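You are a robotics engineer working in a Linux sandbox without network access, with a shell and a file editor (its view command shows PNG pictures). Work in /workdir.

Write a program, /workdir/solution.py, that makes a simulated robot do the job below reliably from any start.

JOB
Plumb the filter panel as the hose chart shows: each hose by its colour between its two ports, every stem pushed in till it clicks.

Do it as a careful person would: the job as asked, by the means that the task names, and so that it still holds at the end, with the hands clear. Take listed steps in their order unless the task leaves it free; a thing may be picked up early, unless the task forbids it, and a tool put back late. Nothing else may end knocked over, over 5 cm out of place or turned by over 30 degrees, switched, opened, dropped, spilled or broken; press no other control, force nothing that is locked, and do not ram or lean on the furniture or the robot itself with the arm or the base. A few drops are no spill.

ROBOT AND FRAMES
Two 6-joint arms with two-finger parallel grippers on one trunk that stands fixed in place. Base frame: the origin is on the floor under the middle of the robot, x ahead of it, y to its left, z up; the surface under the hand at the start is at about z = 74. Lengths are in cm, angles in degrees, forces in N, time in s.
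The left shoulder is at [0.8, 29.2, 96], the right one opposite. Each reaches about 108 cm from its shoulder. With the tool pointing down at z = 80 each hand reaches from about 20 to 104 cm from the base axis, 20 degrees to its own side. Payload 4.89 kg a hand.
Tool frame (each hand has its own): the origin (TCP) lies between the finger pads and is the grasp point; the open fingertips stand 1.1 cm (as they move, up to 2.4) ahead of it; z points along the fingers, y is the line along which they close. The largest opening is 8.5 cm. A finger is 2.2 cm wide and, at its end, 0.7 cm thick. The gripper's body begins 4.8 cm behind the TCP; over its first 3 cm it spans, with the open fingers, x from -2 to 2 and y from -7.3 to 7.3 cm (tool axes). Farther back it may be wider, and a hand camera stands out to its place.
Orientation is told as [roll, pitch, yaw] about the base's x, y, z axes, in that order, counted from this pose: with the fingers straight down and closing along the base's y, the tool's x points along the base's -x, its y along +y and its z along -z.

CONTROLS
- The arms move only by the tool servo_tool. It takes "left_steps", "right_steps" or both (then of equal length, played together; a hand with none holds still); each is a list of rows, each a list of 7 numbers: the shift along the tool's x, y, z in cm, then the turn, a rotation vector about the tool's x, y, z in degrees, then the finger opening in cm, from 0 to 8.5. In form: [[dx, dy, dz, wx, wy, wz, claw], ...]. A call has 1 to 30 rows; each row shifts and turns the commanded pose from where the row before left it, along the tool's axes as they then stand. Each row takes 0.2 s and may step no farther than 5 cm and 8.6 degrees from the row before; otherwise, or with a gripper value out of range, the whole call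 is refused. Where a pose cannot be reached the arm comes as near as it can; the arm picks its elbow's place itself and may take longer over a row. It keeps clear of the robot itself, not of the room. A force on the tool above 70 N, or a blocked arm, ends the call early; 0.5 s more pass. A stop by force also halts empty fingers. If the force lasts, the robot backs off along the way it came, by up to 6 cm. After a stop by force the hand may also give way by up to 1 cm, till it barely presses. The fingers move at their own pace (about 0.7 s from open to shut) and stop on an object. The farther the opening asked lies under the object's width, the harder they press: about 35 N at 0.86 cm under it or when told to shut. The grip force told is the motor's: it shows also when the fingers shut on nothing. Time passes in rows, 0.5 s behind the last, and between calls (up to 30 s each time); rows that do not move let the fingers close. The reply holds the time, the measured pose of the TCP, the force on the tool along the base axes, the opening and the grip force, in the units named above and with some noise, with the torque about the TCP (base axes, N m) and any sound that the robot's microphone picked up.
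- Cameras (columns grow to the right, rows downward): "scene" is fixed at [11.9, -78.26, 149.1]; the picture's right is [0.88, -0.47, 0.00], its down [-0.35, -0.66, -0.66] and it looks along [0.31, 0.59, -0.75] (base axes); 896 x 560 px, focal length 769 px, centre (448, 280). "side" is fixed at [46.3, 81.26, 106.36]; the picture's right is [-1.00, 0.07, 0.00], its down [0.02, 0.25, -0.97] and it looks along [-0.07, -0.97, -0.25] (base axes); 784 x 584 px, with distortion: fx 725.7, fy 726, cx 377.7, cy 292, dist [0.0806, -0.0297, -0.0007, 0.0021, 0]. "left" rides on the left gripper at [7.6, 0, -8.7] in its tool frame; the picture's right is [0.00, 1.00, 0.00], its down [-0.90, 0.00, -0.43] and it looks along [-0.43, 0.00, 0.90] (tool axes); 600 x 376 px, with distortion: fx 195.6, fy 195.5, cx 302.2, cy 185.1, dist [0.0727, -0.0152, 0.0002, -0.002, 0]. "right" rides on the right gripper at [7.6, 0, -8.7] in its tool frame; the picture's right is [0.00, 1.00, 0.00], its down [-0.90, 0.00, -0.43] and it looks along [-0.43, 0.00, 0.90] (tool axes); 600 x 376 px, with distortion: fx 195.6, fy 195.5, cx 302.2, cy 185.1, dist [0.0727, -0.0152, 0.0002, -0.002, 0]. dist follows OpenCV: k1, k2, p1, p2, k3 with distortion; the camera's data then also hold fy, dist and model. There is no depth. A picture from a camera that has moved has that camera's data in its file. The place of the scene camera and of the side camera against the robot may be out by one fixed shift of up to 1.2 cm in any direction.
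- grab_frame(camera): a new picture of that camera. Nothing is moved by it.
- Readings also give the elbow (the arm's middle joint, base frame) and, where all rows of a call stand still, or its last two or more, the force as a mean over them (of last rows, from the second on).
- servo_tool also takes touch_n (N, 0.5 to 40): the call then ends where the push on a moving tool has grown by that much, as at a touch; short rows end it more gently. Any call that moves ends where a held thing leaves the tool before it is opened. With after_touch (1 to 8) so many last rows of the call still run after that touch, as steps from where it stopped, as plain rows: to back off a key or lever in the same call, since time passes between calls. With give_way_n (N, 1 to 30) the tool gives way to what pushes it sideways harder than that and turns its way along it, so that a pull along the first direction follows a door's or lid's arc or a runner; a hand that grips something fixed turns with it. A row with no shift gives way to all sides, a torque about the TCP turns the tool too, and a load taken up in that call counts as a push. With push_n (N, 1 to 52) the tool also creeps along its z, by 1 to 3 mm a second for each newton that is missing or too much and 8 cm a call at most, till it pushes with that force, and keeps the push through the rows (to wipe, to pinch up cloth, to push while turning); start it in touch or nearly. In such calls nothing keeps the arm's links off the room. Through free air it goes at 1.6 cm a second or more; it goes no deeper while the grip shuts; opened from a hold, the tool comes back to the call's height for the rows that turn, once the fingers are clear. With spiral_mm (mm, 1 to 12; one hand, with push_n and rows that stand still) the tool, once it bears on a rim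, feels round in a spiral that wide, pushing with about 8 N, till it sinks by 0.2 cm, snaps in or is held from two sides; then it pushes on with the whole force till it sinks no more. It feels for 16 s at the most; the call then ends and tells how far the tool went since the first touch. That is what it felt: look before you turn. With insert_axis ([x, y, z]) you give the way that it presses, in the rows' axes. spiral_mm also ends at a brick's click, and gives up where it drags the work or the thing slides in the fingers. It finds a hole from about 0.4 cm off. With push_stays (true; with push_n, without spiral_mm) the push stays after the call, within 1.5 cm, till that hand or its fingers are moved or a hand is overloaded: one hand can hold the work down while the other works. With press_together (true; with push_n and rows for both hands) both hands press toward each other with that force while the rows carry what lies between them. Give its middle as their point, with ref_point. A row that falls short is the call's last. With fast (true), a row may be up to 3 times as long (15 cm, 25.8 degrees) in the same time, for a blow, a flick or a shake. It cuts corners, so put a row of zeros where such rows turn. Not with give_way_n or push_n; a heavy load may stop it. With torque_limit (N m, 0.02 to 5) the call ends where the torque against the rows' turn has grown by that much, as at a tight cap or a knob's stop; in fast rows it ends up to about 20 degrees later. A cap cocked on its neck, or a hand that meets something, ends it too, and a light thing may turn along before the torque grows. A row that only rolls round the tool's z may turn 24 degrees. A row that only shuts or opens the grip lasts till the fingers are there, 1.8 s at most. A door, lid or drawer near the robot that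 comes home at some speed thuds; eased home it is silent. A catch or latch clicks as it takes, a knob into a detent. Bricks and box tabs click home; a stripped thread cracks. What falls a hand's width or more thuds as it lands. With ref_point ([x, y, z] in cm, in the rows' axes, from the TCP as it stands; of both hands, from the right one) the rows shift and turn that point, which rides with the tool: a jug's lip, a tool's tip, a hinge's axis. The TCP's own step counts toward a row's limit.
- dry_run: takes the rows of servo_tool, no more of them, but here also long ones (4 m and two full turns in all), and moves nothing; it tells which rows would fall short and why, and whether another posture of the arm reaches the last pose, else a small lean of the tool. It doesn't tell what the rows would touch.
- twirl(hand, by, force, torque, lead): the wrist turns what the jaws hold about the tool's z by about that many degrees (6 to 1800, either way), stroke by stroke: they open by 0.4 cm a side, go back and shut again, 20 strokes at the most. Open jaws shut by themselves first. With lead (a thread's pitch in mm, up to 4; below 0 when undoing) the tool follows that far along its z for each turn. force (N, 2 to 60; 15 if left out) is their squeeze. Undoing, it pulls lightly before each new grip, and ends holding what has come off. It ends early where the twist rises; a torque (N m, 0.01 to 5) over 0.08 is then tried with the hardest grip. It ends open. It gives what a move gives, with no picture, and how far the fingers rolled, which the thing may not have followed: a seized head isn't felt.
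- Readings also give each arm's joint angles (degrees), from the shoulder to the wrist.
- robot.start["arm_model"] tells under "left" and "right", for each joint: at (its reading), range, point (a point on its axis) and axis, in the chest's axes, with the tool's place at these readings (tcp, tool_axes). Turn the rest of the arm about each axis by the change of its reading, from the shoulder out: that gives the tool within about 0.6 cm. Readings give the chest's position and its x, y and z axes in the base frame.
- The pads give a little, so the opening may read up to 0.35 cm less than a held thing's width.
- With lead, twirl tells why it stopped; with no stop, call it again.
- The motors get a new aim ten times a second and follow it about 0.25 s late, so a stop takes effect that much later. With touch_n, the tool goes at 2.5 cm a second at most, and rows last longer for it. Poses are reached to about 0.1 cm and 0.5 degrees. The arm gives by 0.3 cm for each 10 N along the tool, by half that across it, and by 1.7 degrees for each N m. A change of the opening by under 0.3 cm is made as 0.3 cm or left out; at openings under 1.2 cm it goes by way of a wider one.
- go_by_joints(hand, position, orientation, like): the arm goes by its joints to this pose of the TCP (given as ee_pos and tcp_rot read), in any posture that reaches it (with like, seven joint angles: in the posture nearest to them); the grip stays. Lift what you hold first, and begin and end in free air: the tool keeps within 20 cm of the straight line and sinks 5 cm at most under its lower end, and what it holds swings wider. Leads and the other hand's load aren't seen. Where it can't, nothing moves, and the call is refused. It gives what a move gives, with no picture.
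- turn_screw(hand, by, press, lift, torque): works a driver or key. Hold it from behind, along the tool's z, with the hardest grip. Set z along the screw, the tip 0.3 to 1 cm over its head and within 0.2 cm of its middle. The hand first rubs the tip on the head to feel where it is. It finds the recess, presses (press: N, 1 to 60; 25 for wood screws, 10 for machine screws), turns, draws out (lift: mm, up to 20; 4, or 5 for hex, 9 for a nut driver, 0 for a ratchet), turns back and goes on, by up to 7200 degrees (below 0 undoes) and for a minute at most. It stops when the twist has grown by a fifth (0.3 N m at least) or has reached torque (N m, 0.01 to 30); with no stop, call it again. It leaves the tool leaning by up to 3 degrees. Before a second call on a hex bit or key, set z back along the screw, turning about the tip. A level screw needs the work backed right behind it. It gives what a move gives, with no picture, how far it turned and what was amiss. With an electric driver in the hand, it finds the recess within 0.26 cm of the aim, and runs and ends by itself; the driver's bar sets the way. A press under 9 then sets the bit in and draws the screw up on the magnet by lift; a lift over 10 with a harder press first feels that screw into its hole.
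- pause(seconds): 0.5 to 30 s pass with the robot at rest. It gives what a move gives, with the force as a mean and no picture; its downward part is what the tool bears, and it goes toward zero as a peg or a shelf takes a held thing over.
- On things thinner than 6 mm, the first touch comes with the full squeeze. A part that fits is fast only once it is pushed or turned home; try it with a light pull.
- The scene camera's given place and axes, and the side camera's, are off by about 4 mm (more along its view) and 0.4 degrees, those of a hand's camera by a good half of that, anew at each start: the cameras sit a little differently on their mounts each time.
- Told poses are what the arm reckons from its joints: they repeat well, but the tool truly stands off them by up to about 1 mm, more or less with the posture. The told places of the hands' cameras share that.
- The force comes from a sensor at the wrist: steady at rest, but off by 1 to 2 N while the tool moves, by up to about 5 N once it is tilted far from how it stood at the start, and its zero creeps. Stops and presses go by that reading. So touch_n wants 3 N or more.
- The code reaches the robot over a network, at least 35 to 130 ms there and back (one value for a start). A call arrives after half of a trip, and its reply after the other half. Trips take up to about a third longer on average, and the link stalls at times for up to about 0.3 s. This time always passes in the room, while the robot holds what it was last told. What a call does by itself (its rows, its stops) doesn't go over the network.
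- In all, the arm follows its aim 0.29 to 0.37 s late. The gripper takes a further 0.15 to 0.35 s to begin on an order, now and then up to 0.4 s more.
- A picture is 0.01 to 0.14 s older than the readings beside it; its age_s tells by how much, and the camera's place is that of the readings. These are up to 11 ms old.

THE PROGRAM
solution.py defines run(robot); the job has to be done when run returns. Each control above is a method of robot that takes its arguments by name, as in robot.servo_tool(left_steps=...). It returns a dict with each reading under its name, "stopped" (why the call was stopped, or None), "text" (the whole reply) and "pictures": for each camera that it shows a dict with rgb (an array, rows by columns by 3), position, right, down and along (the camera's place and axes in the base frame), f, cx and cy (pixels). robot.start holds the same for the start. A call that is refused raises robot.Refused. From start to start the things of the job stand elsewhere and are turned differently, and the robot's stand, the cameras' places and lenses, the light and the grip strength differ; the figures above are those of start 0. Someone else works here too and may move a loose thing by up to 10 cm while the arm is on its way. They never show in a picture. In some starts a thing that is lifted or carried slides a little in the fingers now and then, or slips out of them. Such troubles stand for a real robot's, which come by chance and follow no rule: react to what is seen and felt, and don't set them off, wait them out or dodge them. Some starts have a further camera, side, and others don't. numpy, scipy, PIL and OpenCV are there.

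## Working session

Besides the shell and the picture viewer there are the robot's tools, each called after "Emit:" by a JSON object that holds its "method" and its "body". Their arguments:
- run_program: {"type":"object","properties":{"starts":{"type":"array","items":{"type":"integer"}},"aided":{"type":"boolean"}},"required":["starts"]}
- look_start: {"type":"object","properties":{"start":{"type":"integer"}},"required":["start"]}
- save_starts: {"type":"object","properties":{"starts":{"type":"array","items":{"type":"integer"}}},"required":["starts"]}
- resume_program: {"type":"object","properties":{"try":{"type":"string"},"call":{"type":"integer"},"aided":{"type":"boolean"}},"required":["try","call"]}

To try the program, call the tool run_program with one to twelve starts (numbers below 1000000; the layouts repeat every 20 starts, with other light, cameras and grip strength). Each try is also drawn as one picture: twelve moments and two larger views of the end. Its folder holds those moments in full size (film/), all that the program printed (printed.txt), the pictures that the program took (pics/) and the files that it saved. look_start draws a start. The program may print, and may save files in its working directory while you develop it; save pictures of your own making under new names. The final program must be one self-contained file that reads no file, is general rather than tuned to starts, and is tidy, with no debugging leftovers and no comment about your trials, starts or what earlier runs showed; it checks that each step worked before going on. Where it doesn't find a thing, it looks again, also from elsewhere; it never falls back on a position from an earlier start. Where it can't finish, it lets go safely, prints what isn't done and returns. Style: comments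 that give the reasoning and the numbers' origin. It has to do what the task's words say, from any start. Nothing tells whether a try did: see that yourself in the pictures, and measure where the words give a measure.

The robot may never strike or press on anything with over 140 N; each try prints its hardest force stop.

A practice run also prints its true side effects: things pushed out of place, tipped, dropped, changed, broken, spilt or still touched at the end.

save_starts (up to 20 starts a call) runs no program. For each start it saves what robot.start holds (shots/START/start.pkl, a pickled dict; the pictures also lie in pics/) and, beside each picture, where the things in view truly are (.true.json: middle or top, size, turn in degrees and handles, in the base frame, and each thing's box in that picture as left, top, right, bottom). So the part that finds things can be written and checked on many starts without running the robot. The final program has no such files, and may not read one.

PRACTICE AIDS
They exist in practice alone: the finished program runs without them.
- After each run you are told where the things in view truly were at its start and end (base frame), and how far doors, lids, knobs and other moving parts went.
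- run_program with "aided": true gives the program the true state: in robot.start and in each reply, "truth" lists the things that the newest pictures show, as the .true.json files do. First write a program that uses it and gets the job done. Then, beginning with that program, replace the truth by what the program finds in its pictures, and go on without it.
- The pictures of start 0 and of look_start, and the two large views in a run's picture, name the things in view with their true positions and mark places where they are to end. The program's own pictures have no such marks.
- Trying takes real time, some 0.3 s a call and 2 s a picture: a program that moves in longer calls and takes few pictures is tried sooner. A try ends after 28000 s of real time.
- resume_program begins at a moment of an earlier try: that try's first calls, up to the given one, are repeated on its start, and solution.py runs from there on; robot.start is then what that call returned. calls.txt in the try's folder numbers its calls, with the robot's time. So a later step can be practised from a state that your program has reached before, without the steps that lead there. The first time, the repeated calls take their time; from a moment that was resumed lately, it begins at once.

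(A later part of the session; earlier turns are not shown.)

View /workdir/v/m0.png

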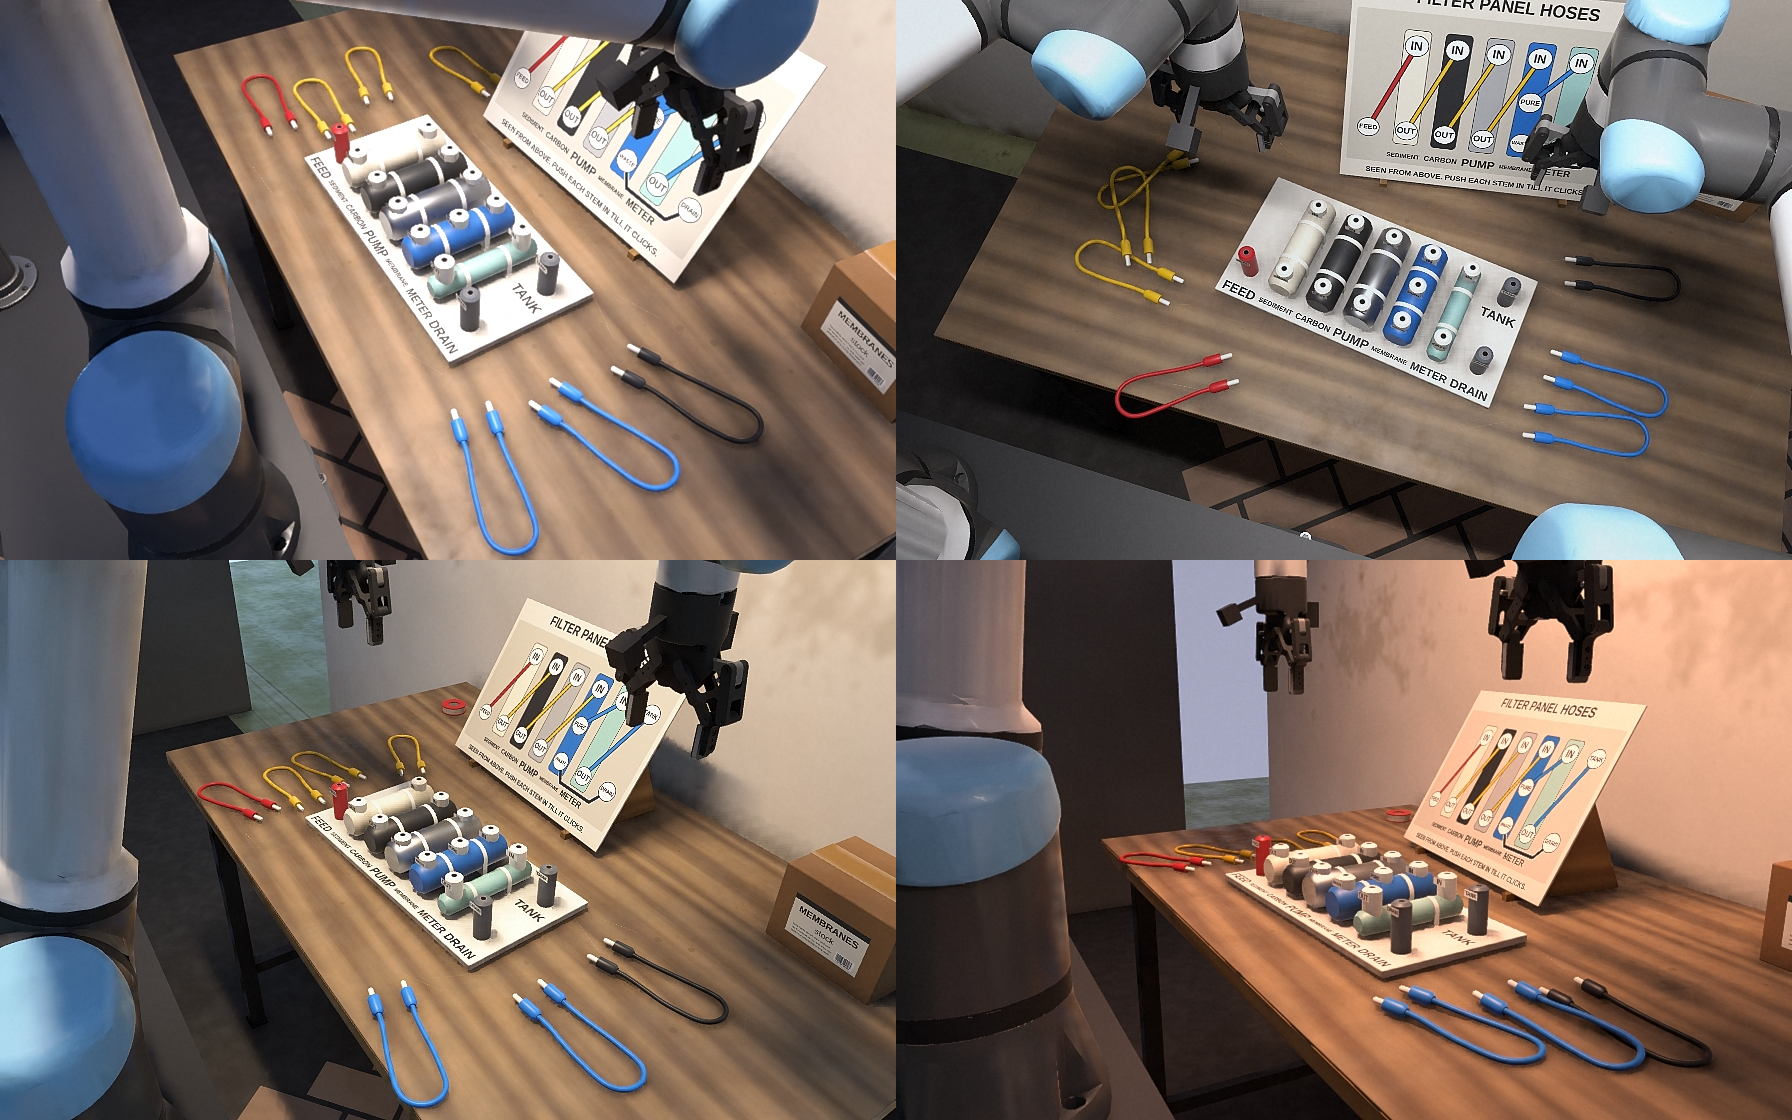

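View /workdir/v/m1.png

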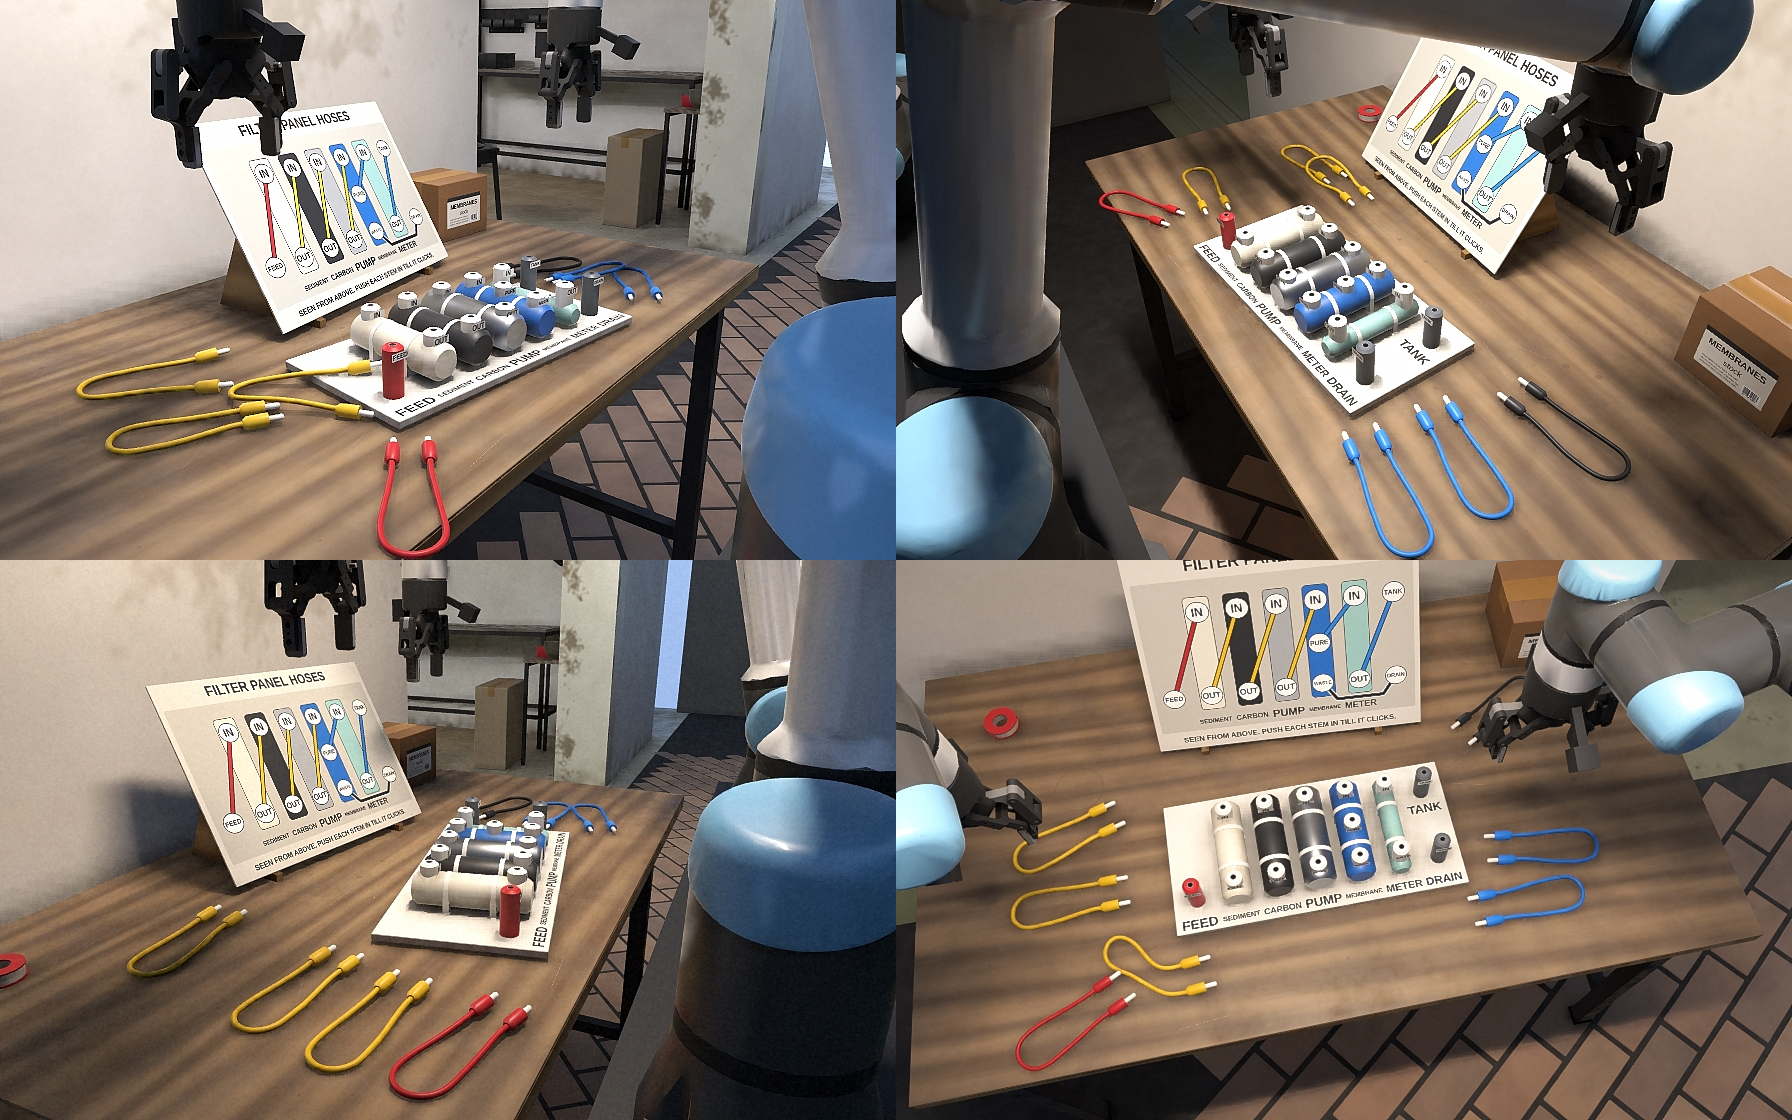

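View /workdir/v/m2.png

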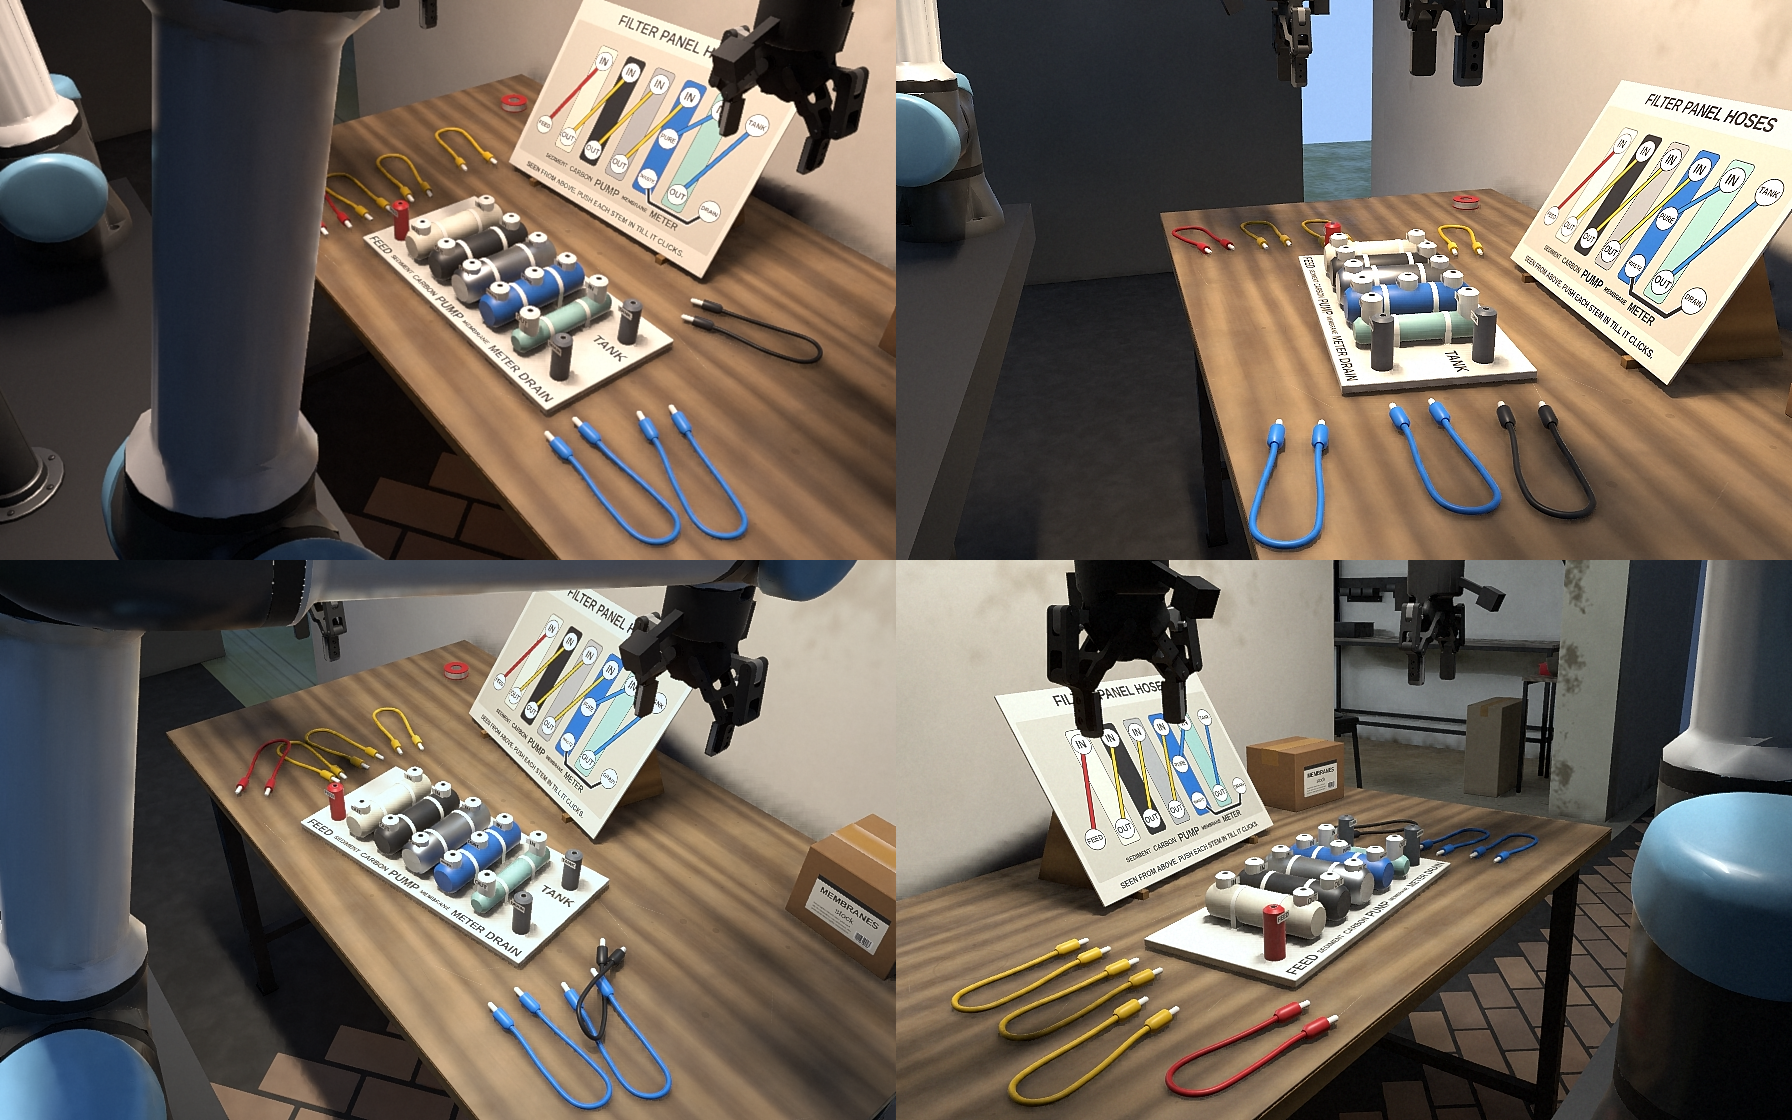

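View /workdir/v/m3.png

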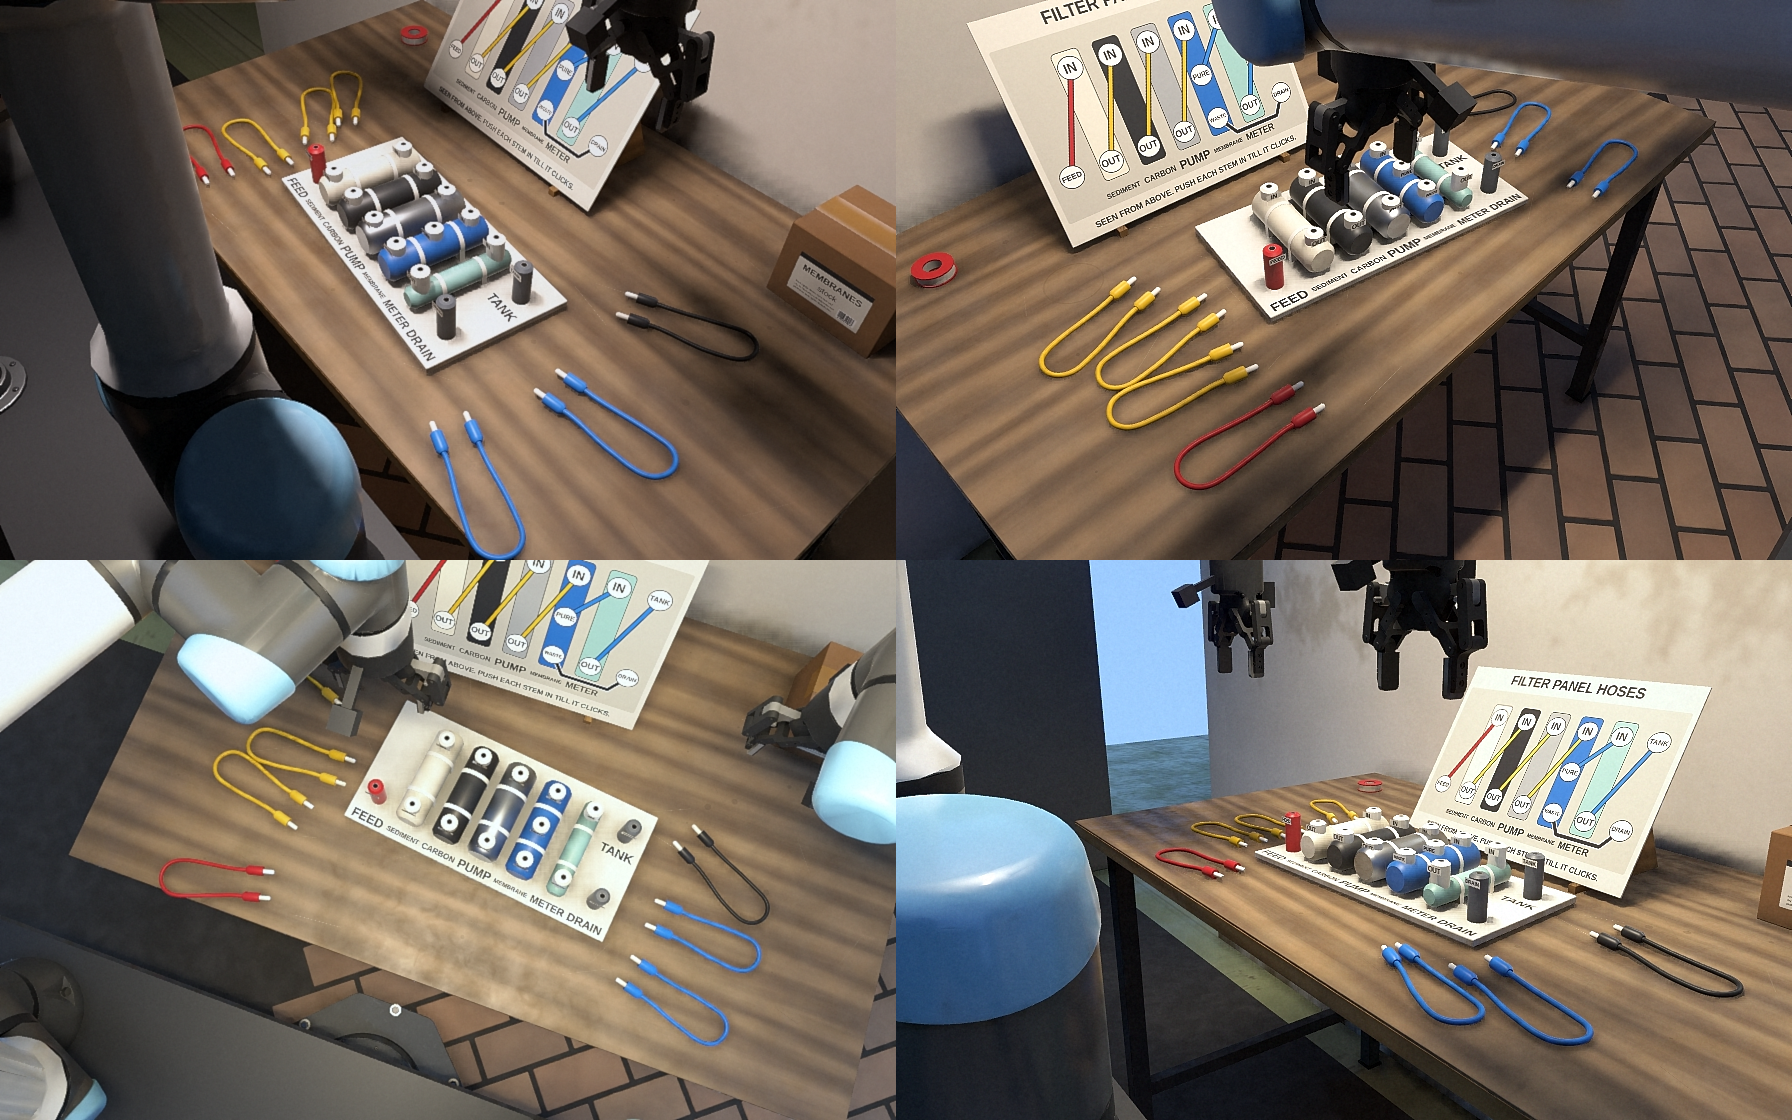

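View /workdir/v/m4.png

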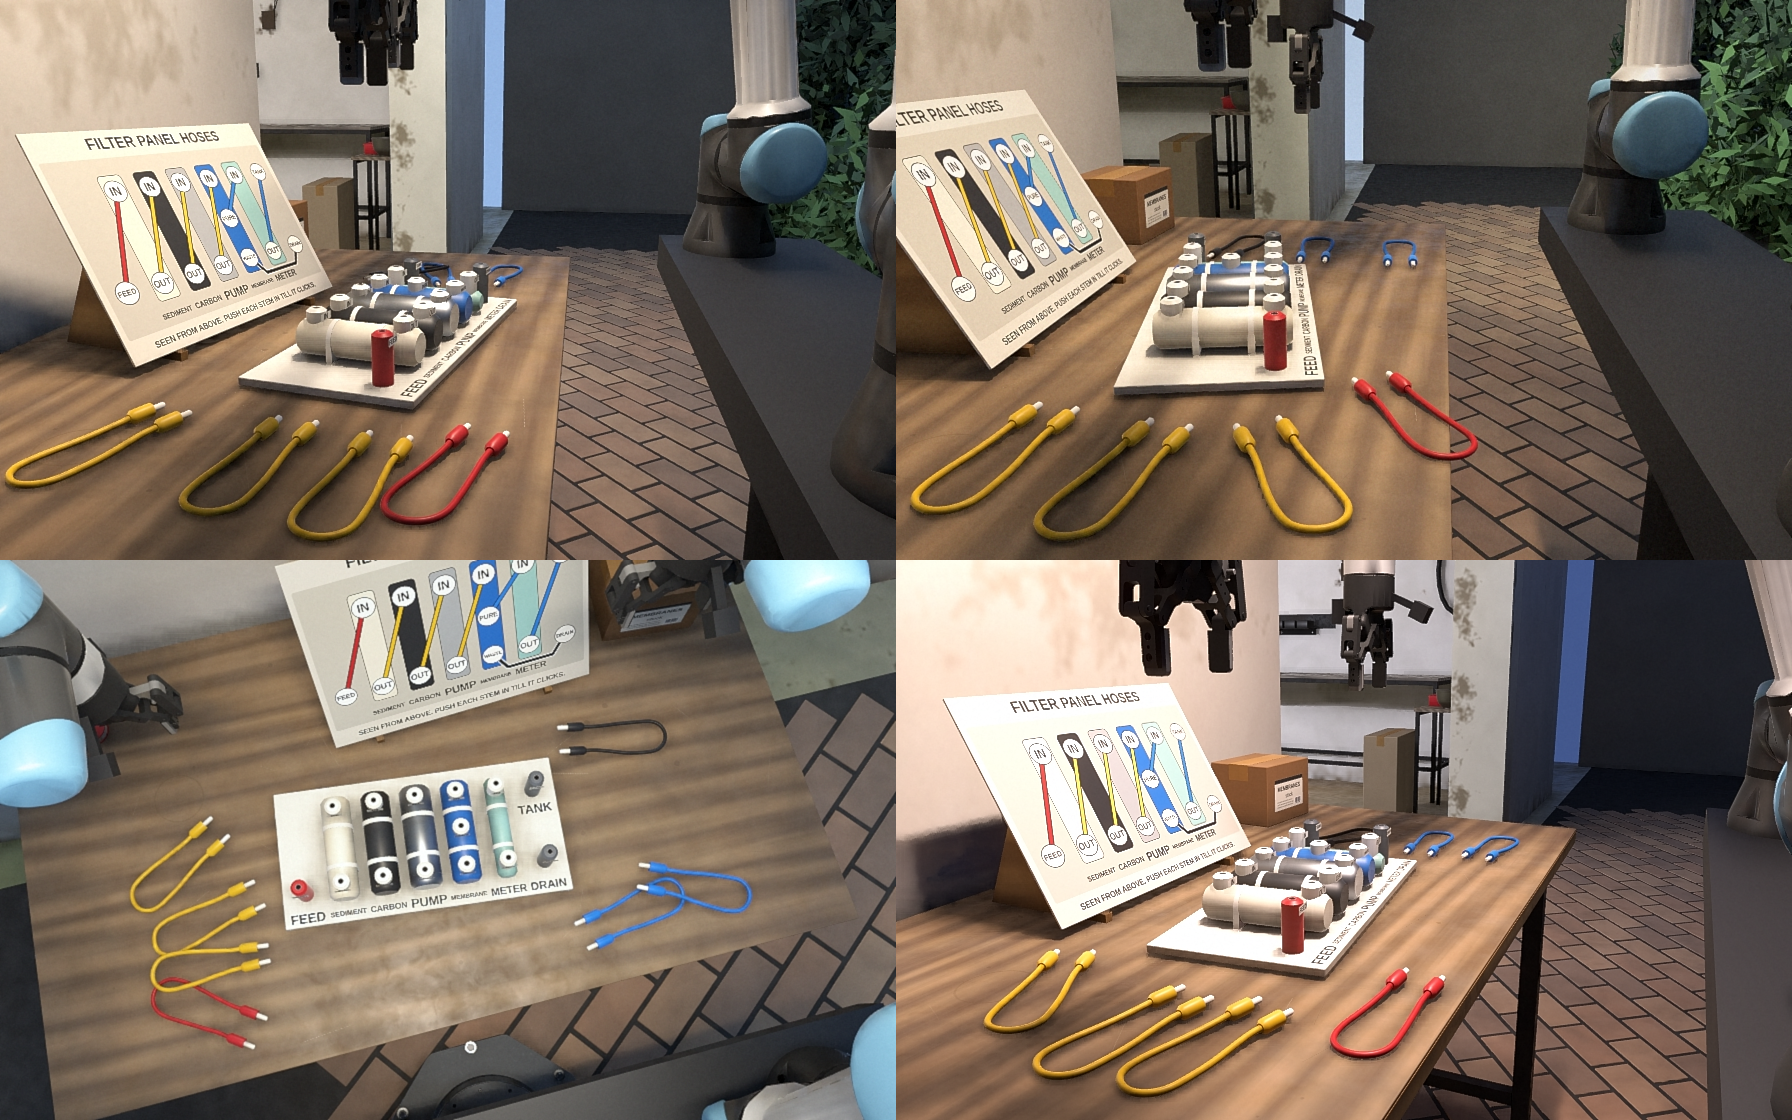

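```bash
cd /workdir; python3 -c "
import json,glob,pickle,collections
for s in range(20):
    d=pickle.load(open(f'shots/{s}/start.pkl','rb'))
    names=collections.Counter()
    for f in glob.glob(f'shots/{s}/pics/*.true.json'):
        t=json.load(open(f))
        c=collections.Counter(x['name'] for x in t['things'])
        for k in c: names[k]=max(names[k],c[k])
    print(s,d['left_ee_pos'],d['right_ee_pos'],d['left_tcp_rot'],d['chest position'],d['chest axes'][0],[ (k,v['rgb'].shape[:2],round(v['f'])) for k,v in d.items() if isinstance(v,dict) and 'rgb' in v])
    print('   ',dict(names))
"; cat shots/0/pics/000_right.true.json; echo; cat shots/18/pics/000_right.true.json
```

```text
0 [55.54, 7.5, 108.31] [55.59, -37.9, 102.78] [0.0, 0.0, 0.0] [0.01, -0.01, 96.02] [1.0, 0.0004, 0.0] []
    {'red hose': 1, 'red hose plug': 2, 'yellow hose': 3, 'yellow hose plug': 6, 'blue hose': 2, 'blue hose plug': 2}
1 [54.05, 14.79, 105.62] [60.1, -25.61, 103.41] [-0.1, 0.0, 0.0] [0.01, 0.0, 96.0] [1.0, 0.0, 0.0] []
    {'red hose': 1, 'red hose plug': 2, 'yellow hose': 3, 'yellow hose plug': 6, 'blue hose': 2, 'blue hose plug': 2}
2 [55.47, 7.63, 105.46] [68.16, -38.44, 104.58] [0.0, 0.0, -0.1] [-0.01, -0.0, 96.02] [1.0, 0.0, 0.0] []
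    {'red hose': 1, 'red hose plug': 2, 'yellow hose': 3, 'yellow hose plug': 6, 'blue hose': 2, 'blue hose plug': 2}
3 [53.58, 16.55, 103.3] [60.18, -31.09, 106.42] [0.0, -0.1, 0.0] [-0.01, -0.01, 96.01] [1.0, 0.0004, 0.0] []
    {'red hose': 1, 'red hose plug': 2, 'yellow hose': 3, 'yellow hose plug': 6, 'blue hose': 2, 'blue hose plug': 2}
4 [65.62, 24.29, 102.14] [58.91, -30.83, 100.9] [0.0, 0.0, 0.1] [0.02, 0.0, 96.01] [1.0, 0.0004, 0.0] []
    {'red hose': 1, 'red hose plug': 2, 'yellow hose': 3, 'yellow hose plug': 6, 'blue hose': 2, 'blue hose plug': 2}
5 [54.78, 11.73, 99.78] [67.22, -40.65, 102.18] [-0.3, 0.0, 0.1] [-0.01, -0.01, 95.98] [1.0, 0.0, 0.0] []
    {'red hose': 1, 'red hose plug': 2, 'yellow hose': 3, 'yellow hose plug': 6, 'blue hose': 2, 'blue hose plug': 2}
6 [52.77, 19.07, 108.62] [64.17, -28.68, 100.28] [0.0, -0.2, -0.1] [-0.0, -0.01, 96.0] [1.0, 0.0, 0.0] []
    {'red hose': 1, 'red hose plug': 2, 'yellow hose': 3, 'yellow hose plug': 6, 'blue hose': 2, 'blue hose plug': 2}
7 [63.72, 47.67, 103.61] [63.4, -15.13, 103.97] [0.0, 0.0, 0.0] [0.01, -0.0, 96.01] [1.0, 0.0, 0.0] []
    {'red hose': 1, 'red hose plug': 2, 'yellow hose': 3, 'yellow hose plug': 6, 'blue hose': 2, 'blue hose plug': 2}
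8 [50.89, 23.53, 108.46] [63.24, -22.88, 105.75] [0.0, 0.0, 0.0] [-0.01, -0.01, 96.0] [1.0, 0.0, 0.0] []
    {'red hose': 1, 'red hose plug': 2, 'yellow hose': 3, 'yellow hose plug': 6, 'blue hose': 2, 'blue hose plug': 2}
9 [56.46, 29.59, 101.89] [57.53, -21.94, 106.96] [0.0, 0.0, 0.0] [-0.01, -0.01, 95.99] [1.0, 0.0, 0.0] []
    {'red hose': 1, 'red hose plug': 2, 'yellow hose': 3, 'yellow hose plug': 6, 'blue hose': 2, 'blue hose plug': 2}
10 [54.2, 14.21, 100.85] [68.36, -38.46, 107.47] [0.0, -0.1, -0.1] [0.01, 0.02, 95.98] [1.0, 0.0, 0.0] []
    {'red hose': 1, 'red hose plug': 2, 'yellow hose': 3, 'yellow hose plug': 6, 'blue hose': 2, 'blue hose plug': 2}
11 [56.02, 36.4, 103.12] [54.09, -14.76, 103.08] [0.0, 0.1, 0.0] [0.02, -0.0, 96.01] [1.0, 0.0, 0.0] []
    {'red hose': 1, 'red hose plug': 2, 'yellow hose': 3, 'yellow hose plug': 6, 'blue hose': 2, 'blue hose plug': 2}
12 [55.0, 11.05, 107.76] [55.19, -29.12, 104.77] [0.0, -0.1, 0.1] [0.01, -0.0, 96.01] [1.0, 0.0, 0.0] []
    {'red hose': 1, 'red hose plug': 2, 'yellow hose': 3, 'yellow hose plug': 6, 'blue hose': 2, 'blue hose plug': 2}
13 [60.34, 19.17, 101.18] [59.86, -22.2, 100.59] [0.0, 0.0, 0.0] [0.0, -0.0, 95.98] [1.0, 0.0, 0.0] []
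    {'red hose': 1, 'red hose plug': 2, 'yellow hose': 3, 'yellow hose plug': 6, 'blue hose': 2, 'blue hose plug': 2}
14 [55.69, 6.11, 109.11] [64.74, -39.3, 105.96] [0.0, 0.0, 0.0] [0.0, 0.0, 95.99] [1.0, 0.0, 0.0] []
    {'red hose': 1, 'red hose plug': 2, 'yellow hose': 3, 'yellow hose plug': 6, 'blue hose': 2, 'blue hose plug': 2}
15 [58.3, 24.84, 102.58] [52.17, -20.53, 104.38] [0.1, 0.1, -0.1] [0.03, 0.01, 95.99] [1.0, 0.0, 0.0] []
    {'red hose': 1, 'red hose plug': 2, 'yellow hose': 3, 'yellow hose plug': 6, 'blue hose': 2, 'blue hose plug': 2}
16 [53.07, 18.13, 107.69] [58.18, -18.72, 110.58] [0.0, 0.0, 0.0] [-0.01, -0.02, 96.0] [1.0, 0.0, 0.0] []
    {'red hose': 1, 'red hose plug': 2, 'yellow hose': 3, 'yellow hose plug': 6, 'blue hose': 2, 'blue hose plug': 2}
17 [53.79, 15.79, 106.66] [53.83, -27.19, 99.67] [0.0, 0.0, 0.0] [-0.01, -0.02, 96.01] [1.0, 0.0, 0.0] []
    {'red hose': 1, 'red hose plug': 2, 'yellow hose': 3, 'yellow hose plug': 6, 'blue hose': 2, 'blue hose plug': 2}
18 [69.76, 31.3, 102.8] [66.31, -30.82, 110.18] [0.0, 0.0, 0.0] [0.02, 0.0, 96.0] [1.0, 0.0004, 0.0] []
    {'red hose': 1, 'red hose plug': 2, 'yellow hose': 3, 'yellow hose plug': 6, 'blue hose': 2, 'blue hose plug': 2}
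19 [60.17, 34.97, 106.09] [65.44, -17.63, 102.19] [0.0, -0.1, 0.1] [-0.01, 0.01, 95.99] [1.0, 0.0, 0.0] []
    {'red hose': 1, 'red hose plug': 2, 'yellow hose': 3, 'yellow hose plug': 6, 'blue hose': 2, 'blue hose plug': 2}
{"time_s": 0.0, "things": [{"name": "red hose", "centre": [33.3, 30.3, 74.4], "corners": [[30.9, 23.5, 74.7], [34.9, 23.3, 74.7], [35.4, 35.4, 74.3], [31.6, 35.6, 74.3]], "top_z": 74.7}, {"name": "red hose plug", "centre": [30.8, 21.5, 74.7], "size": [1.4, 1.4, 4.2], "yaw": 4.0, "tilt": 90, "foot_top_z": [74.0, 75.4]}, {"name": "red hose plug", "centre": [34.8, 21.3, 74.7], "size": [1.4, 1.4, 4.2], "yaw": 173.0, "tilt": 90, "foot_top_z": [74.0, 75.4]}, {"name": "yellow hose", "centre": [40.6, 25.2, 74.4], "corners": [[38.7, 30.5, 74.3], [38.5, 18.3, 74.7], [42.5, 18.3, 74.7], [42.5, 30.3, 74.3]], "top_z": 74.7}, {"name": "yellow hose plug", "centre": [38.5, 16.3, 74.7], "size": [1.4, 1.4, 4.2], "yaw": 5.0, "tilt": 90, "foot_top_z": [74.0, 75.4]}, {"name": "yellow hose plug", "centre": [42.5, 16.3, 74.7], "size": [1.4, 1.4, 4.2], "yaw": 174.0, "tilt": 90, "foot_top_z": [74.0, 75.4]}, {"name": "yellow hose", "centre": [51.3, 30.3, 74.4], "corners": [[48.0, 23.9, 74.7], [51.9, 23.1, 74.7], [54.1, 35.0, 74.3], [50.4, 35.8, 74.3]], "top_z": 74.7}, {"name": "yellow hose plug", "centre": [47.6, 22.0, 74.7], "size": [1.4, 1.4, 4.2], "yaw": -5.0, "tilt": 90, "foot_top_z": [74.0, 75.4]}, {"name": "yellow hose plug", "centre": [51.5, 21.2, 74.7], "size": [1.4, 1.4, 4.2], "yaw": 163.0, "tilt": 90, "foot_top_z": [74.0, 75.4]}, {"name": "yellow hose", "centre": [65.6, 23.7, 74.4], "corners": [[62.8, 28.5, 74.3], [64.7, 16.5, 74.7], [68.7, 17.2, 74.7], [66.6, 29.0, 74.3]], "top_z": 74.7, "box": [585, 173, 616, 199]}, {"name": "yellow hose plug", "centre": [65.1, 14.5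, 74.7], "size": [1.4, 1.4, 4.2], "yaw": 15.0, "tilt": 90, "foot_top_z": [74.0, 75.4], "box": [570, 177, 595, 186]}, {"name": "yellow hose plug", "centre": [69.0, 15.2, 74.7], "size": [1.4, 1.4, 4.2], "yaw": -176.0, "tilt": 90, "foot_top_z": [74.0, 75.4]}, {"name": "blue hose", "centre": [32.4, -48.6, 74.4], "corners": [[29.5, -53.2, 74.3], [33.2, -54.1, 74.3], [35.9, -42.3, 74.7], [32.0, -41.4, 74.7]], "top_z": 74.7}, {"name": "blue hose plug", "centre": [32.4, -39.4, 74.7], "size": [1.4, 1.4, 4.2], "yaw": 7.0, "tilt": 90, "foot_top_z": [74.0, 75.4]}, {"name": "blue hose plug", "centre": [36.3, -40.3, 74.7], "size": [1.4, 1.4, 4.2], "yaw": 139.0, "tilt": 90, "foot_top_z": [74.0, 75.4]}, {"name": "blue hose", "centre": [47.0, -49.9, 74.4], "corners": [[42.5, -44.3, 74.7], [47.2, -55.3, 74.3], [50.9, -53.9, 74.3], [46.2, -42.7, 74.7]], "top_z": 74.7, "box": [193, 39, 275, 107]}]}
{"time_s": 0.0, "things": [{"name": "red hose", "centre": [40.0, 38.7, 74.4], "corners": [[34.4, 34.3, 74.7], [37.8, 31.8, 74.7], [44.5, 41.8, 74.3], [41.5, 44.1, 74.3]], "top_z": 74.7}, {"name": "red hose plug", "centre": [33.2, 32.7, 74.7], "size": [1.4, 1.4, 4.2], "yaw": -16.0, "tilt": 90, "foot_top_z": [74.0, 75.4]}, {"name": "red hose plug", "centre": [36.6, 30.2, 74.7], "size": [1.4, 1.4, 4.2], "yaw": 143.0, "tilt": 90, "foot_top_z": [74.0, 75.4]}, {"name": "yellow hose", "centre": [45.2, 37.3, 74.9], "corners": [[43.5, 30.5, 74.8], [46.3, 30.4, 74.8], [47.4, 42.3, 75.1], [43.6, 42.7, 75.1]], "top_z": 75.1}, {"name": "yellow hose plug", "centre": [43.5, 28.5, 74.7], "size": [1.4, 1.4, 4.2], "yaw": -69.0, "tilt": 87, "foot_top_z": [73.9, 75.6]}, {"name": "yellow hose plug", "centre": [46.0, 28.4, 74.7], "size": [1.4, 1.4, 4.2], "yaw": -80.0, "tilt": 88, "foot_top_z": [73.9, 75.6]}, {"name":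 "yellow hose", "centre": [51.3, 36.8, 74.4], "corners": [[48.2, 41.4, 74.3], [50.9, 29.6, 74.7], [54.8, 30.5, 74.7], [52.0, 42.2, 74.3]], "top_z": 74.7}, {"name": "yellow hose plug", "centre": [51.3, 27.6, 74.7], "size": [1.4, 1.4, 4.2], "yaw": 20.0, "tilt": 90, "foot_top_z": [74.0, 75.4]}, {"name": "yellow hose plug", "centre": [55.2, 28.5, 74.7], "size": [1.4, 1.4, 4.2], "yaw": -173.0, "tilt": 90, "foot_top_z": [74.0, 75.4]}, {"name": "yellow hose", "centre": [59.7, 39.3, 74.4], "corners": [[55.3, 42.8, 74.3], [61.5, 32.4, 74.7], [64.9, 34.5, 74.7], [58.6, 44.7, 74.3]], "top_z": 74.7}, {"name": "yellow hose plug", "centre": [62.5, 30.7, 74.7], "size": [1.4, 1.4, 4.2], "yaw": 37.0, "tilt": 90, "foot_top_z": [74.0, 75.4], "box": [604, 101, 616, 112]}, {"name": "yellow hose plug", "centre": [66.0, 32.7, 74.7], "size": [1.4, 1.4, 4.2], "yaw": -155.0, "tilt": 90, "foot_top_z": [74.0, 75.4], "box": [604, 120, 616, 130]}, {"name": "blue hose", "centre": [37.5, -39.4, 74.5], "corners": [[33.6, -43.3, 74.3], [37.1, -45.0, 74.3], [42.2, -33.9, 74.7], [38.9, -32.5, 75.1]], "top_z": 75.1}, {"name": "blue hose plug", "centre": [39.8, -30.7, 75.2], "size": [1.4, 1.4, 4.2], "yaw": 39.0, "tilt": 91, "foot_top_z": [74.4, 76.0]}, {"name": "blue hose plug", "centre": [43.0, -32.1, 74.7], "size": [1.4, 1.4, 4.2], "yaw": 154.0, "tilt": 90, "foot_top_z": [74.0, 75.4]}, {"name": "blue hose", "centre": [37.6, -29.4, 74.4], "corners": [[34.4, -23.0, 74.7], [36.7, -34.8, 74.3], [40.6, -34.2, 74.3], [38.3, -22.3, 74.7]], "top_z": 74.7}]}
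```

```bash
mkdir -p /workdir/dev && cd /workdir/dev && cat > base0.py <<'EOF'
import numpy as np, cv2, time, pickle, os, sys
from scipy.spatial.transform import Rotation as Rot
R0 = np.diag([-1., 1., -1.])
def unit(v):
    v = np.asarray(v, float); return v / max(np.linalg.norm(v), 1e-12)
def rot_of(rpy): return Rot.from_euler('xyz', rpy, degrees=True).as_matrix() @ R0
def rpy_of(R): return Rot.from_matrix(R @ R0.T).as_euler('xyz', degrees=True)
def frame(z, x):
    z = unit(z); x = unit(np.asarray(x, float) - z * np.dot(x, z)); return np.column_stack([x, np.cross(z, x), z])
class Bot:
    def __init__(s, robot):
        s.r = robot; s.last = robot.start; s.claw = {h: min(8.5, robot.start[h + '_grip_width']) for h in ('left', 'right')}; s.log = []
    def pose(s, h): return np.array(s.last[h + '_ee_pos'], float), rot_of(s.last[h + '_tcp_rot'])
    def rows(s, h, way, claw=None, step=4.0, turn=8.0):
        p, R = s.pose(h); rows = []
        claw = s.claw[h] if claw is None else claw; s.claw[h] = claw
        for q, Q in way:
            q = np.asarray(q, float)
            rv = Rot.from_matrix(R.T @ Q).as_rotvec(); n = int(max(1, np.ceil(np.linalg.norm(q - p) / step), np.ceil(np.degrees(np.linalg.norm(rv)) / turn)))
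            d = (q - p) / n; dR = Rot.from_rotvec(rv / n).as_matrix()
            for i in range(n):
                rows.append([*(R.T @ d), *np.degrees(rv / n), claw]); R = R @ dR
            p = q
        return [[float(x) for x in r] for r in rows]
    def servo(s, h, rows, **kw):
        for i in range(0, len(rows), 30):
            t = time.time()
            s.last = s.r.servo_tool(**{h + '_steps': rows[i:i + 30]}, **kw)
            L = s.last
            print(f"{h} n={len(rows[i:i+30])} t={L['t']} real={time.time()-t:.1f} pos={L[h+'_ee_pos']} rot={L[h+'_tcp_rot']} F={L[h+'_ft_force']} w={L[h+'_grip_width']} g={L[h+'_gripper_force']} q={L[h+'_joint angles']} stop={L['stopped']}", [k for k in L if 'sound' in k or k == 'pictures'] )
            if L['stopped']: break
        return s.last
    def move(s, h, way, claw=None, step=4.0, turn=8.0, **kw): return s.servo(h, s.rows(h, way, claw, step, turn), **kw)
    def grip(s, h, w):
        s.claw[h] = w; return s.servo(h, [[0, 0, 0, 0, 0, 0, w]])
    def pic(s, cam):
        t = time.time(); r = s.r.grab_frame(camera=cam); p = r['pictures'][cam] if 'pictures' in r else r[cam]
        print('pic', cam, f'real={time.time()-t:.1f}'); return p
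EOF
cat > e1.py <<'EOF'
def run(robot):
    print(os.getcwd(), os.listdir('.'), os.path.exists('/workdir/dev'), os.cpu_count(), sys.version)
    print(list(robot.start.keys()))
    b = Bot(robot)
    T = robot.start['truth']; print(type(T), T)
    h = 'left'
    c = np.array([51.5, 21.2, 74.7]); a = unit([np.sin(np.radians(-17)), -np.cos(np.radians(-17)), 0]); u = np.array([0, 0, 1.])
    th = np.radians(55)
    R = frame(a * np.sin(th) - u * np.cos(th), a * np.cos(th) + u * np.sin(th))
    corner = c - a * 0.6 - u * 0.55
    p = corner - R @ np.array([-1.1, 0, 2.4])
    r = b.move(h, [(p + u * 8, R)], claw=3.2)
    print(r['text']); print({k: type(v) for k, v in r.items()})
    r = robot.grab_frame(camera='left'); print({k: type(v) for k, v in r.items()}, r['text'])
    b.move(h, [(p + u * 1, R)], step=2)
    b.move(h, [(p, R)], step=0.5, touch_n=4)
    b.pic('left')
    b.grip(h, 0)
    b.pic('left'); b.pic('side')
    b.move(h, [(p + u * 10, R)], step=2)
    b.pic('side'); print(b.last['truth'])
    R2 = Rot.from_rotvec(np.cross(a, -u) * np.pi / 2).as_matrix() @ R
    b.move(h, [(p + u * 25, R)], step=2)
    b.pic('side'); b.pic('left')
    b.move(h, [(p + u * 25, R2)], step=2)
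    b.pic('side'); b.pic('left'); b.pic('scene'); print(b.last['truth'])
    t = time.time(); robot.pause(seconds=3); print('pause', time.time() - t)
    b.pic('side')
EOF
cat base0.py e1.py > ../solution.py
```

```text
(no output)
```

Emit:
{"method": "run_program", "body": {"starts": [0], "aided": true}}

```text
start 0: the program ran to its end; ended at 21 s after 19 calls; force stops 0; side effects: ro yellow2 hose b is still touched; picture: runs/002_start0/film.png
truly, at the start (base frame, cm): red hose middle [33.3, 30.3, 74.4]; red hose plug middle [30.8, 21.5, 74.7], turned 4.0 degrees; red hose plug middle [34.8, 21.3, 74.7], turned 173.0 degrees; yellow hose middle [40.6, 25.2, 74.4]; yellow hose plug middle [38.5, 16.3, 74.7], turned 5.0 degrees; yellow hose plug middle [42.5, 16.3, 74.7], turned 174.0 degrees; yellow hose middle [51.3, 30.3, 74.4]; yellow hose plug middle [47.6, 22.0, 74.7], turned -5.0 degrees; yellow hose plug middle [51.5, 21.2, 74.7], turned 163.0 degrees; yellow hose middle [65.6, 23.7, 74.4]; yellow hose plug middle [65.1, 14.5, 74.7], turned 15.0 degrees; yellow hose plug middle [69.0, 15.2, 74.7], turned -176.0 degrees; blue hose middle [32.4, -48.6, 74.4]; blue hose plug middle [32.4, -39.4, 74.7], turned 7.0 degrees; blue hose plug middle [36.3, -40.3, 74.7], turned 139.0 degrees; blue hose middle [47.0, -49.9, 74.4]
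truly, at the end (base frame, cm): red hose middle [33.3, 30.3, 74.4]; red hose plug middle [30.8, 21.5, 74.7], turned 4.0 degrees; red hose plug middle [34.8, 21.3, 74.7], turned 173.0 degrees; yellow hose middle [40.6, 25.2, 74.4]; yellow hose plug middle [38.5, 16.3, 74.7], turned 5.0 degrees; yellow hose plug middle [42.5, 16.3, 74.7], turned 174.0 degrees; yellow hose middle [49.8, 26.2, 107.2]; yellow hose plug middle [49.8, 26.1, 97.5], turned -109.0 degrees; yellow hose plug middle [52.6, 24.7, 99.4], turned -108.0 degrees; yellow hose middle [65.6, 23.7, 74.4]; yellow hose plug middle [65.1, 14.5, 74.7], turned 15.0 degrees; yellow hose plug middle [69.0, 15.2, 74.7], turned -176.0 degrees; blue hose middle [32.4, -48.6, 74.4]; blue hose plug middle [32.4, -39.4, 74.7], turned 7.0 degrees; blue hose plug middle [36.3, -40.3, 74.7], turned 139.0 degrees; blue hose middle [47.0, -49.9, 74.4]
 124.6, 96.8] stop=None ['pictures']
pic side real=1.3
pic left real=0.7
pic scene real=0.8
[{'name': 'red hose', 'centre': [33.3, 30.3, 74.4], 'corners': [[30.9, 23.5, 74.7], [34.9, 23.3, 74.7], [35.4, 35.4, 74.3], [31.6, 35.6, 74.3]], 'top_z': 74.7}, {'name': 'red hose plug', 'centre': [30.8, 21.5, 74.7], 'size': [1.4, 1.4, 4.2], 'yaw': 4.0, 'tilt': 90, 'foot_top_z': [74.0, 75.4]}, {'name': 'red hose plug', 'centre': [34.8, 21.3, 74.7], 'size': [1.4, 1.4, 4.2], 'yaw': 173.0, 'tilt': 90, 'foot_top_z': [74.0, 75.4]}, {'name': 'yellow hose', 'centre': [40.6, 25.2, 74.4], 'corners': [[38.7, 30.5, 74.3], [38.5, 18.3, 74.7], [42.5, 18.3, 74.7], [42.5, 30.3, 74.3]], 'top_z': 74.7}, {'name': 'yellow hose plug', 'centre': [38.5, 16.3, 74.7], 'size': [1.4, 1.4, 4.2], 'yaw': 5.0, 'tilt': 90, 'foot_top_z': [74.0, 75.4]}, {'name': 'yellow hose plug', 'centre': [42.5, 16.3, 74.7], 'size':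 [1.4, 1.4, 4.2], 'yaw': 174.0, 'tilt': 90, 'foot_top_z': [74.0, 75.4]}, {'name': 'yellow hose', 'centre': [49.8, 26.4, 107.2], 'corners': [[46.6, 27.6, 110.6], [52.6, 24.7, 101.5], [52.6, 25.2, 106.5], [46.6, 27.6, 110.6]], 'top_z': 113.0}, {'name': 'yellow hose plug', 'centre': [49.9, 26.6, 97.5], 'size': [1.4, 1.4, 4.2], 'yaw': -109.0, 'tilt': 11, 'foot_top_z': [95.3, 99.7]}, {'name': 'yellow hose plug', 'centre': [52.6, 24.7, 99.5], 'size': [1.4, 1.4, 4.2], 'yaw': -108.0, 'tilt': 1, 'foot_top_z': [97.3, 101.6]}, {'name': 'yellow hose', 'centre': [65.6, 23.7, 74.4], 'corners': [[62.8, 28.5, 74.3], [64.7, 16.5, 74.7], [68.7, 17.2, 74.7], [66.6, 29.0, 74.3]], 'top_z': 74.7}, {'name': 'yellow hose plug', 'centre': [65.1, 14.5, 74.7], 'size': [1.4, 1.4, 4.2], 'yaw': 15.0, 'tilt': 90, 'foot_top_z': [74.0, 75.4]}, {'name': 'yellow hose plug', 'centre': [69.0, 15.2, 74.7], 'size': [1.4, 1.4, 4.2], 'yaw': -176.0, 'tilt': 90, 'foot_top_z': [74.0, 75.4]}, {'name': 'blue hose', 'centre': [32.4, -48.6, 74.4], 'corners': [[29.5, -53.2, 74.3], [33.2, -54.1, 74.3], [35.9, -42.3, 74.7], [32.0, -41.4, 74.7]], 'top_z': 74.7}, {'name': 'blue hose plug', 'centre': [32.4, -39.4, 74.7], 'size': [1.4, 1.4, 4.2], 'yaw': 7.0, 'tilt': 90, 'foot_top_z': [74.0, 75.4]}, {'name': 'blue hose plug', 'centre': [36.3, -40.3, 74.7], 'size': [1.4, 1.4, 4.2], 'yaw': 139.0, 'tilt': 90, 'foot_top_z': [74.0, 75.4]}, {'name': 'blue hose', 'centre': [47.0, -49.9, 74.4], 'corners': [[42.5, -44.3, 74.7], [47.2, -55.3, 74.3], [50.9, -53.9, 74.3], [46.2, -42.7, 74.7]], 'top_z': 74.7}]
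pause 2.178892135620117
pic side real=1.0
```

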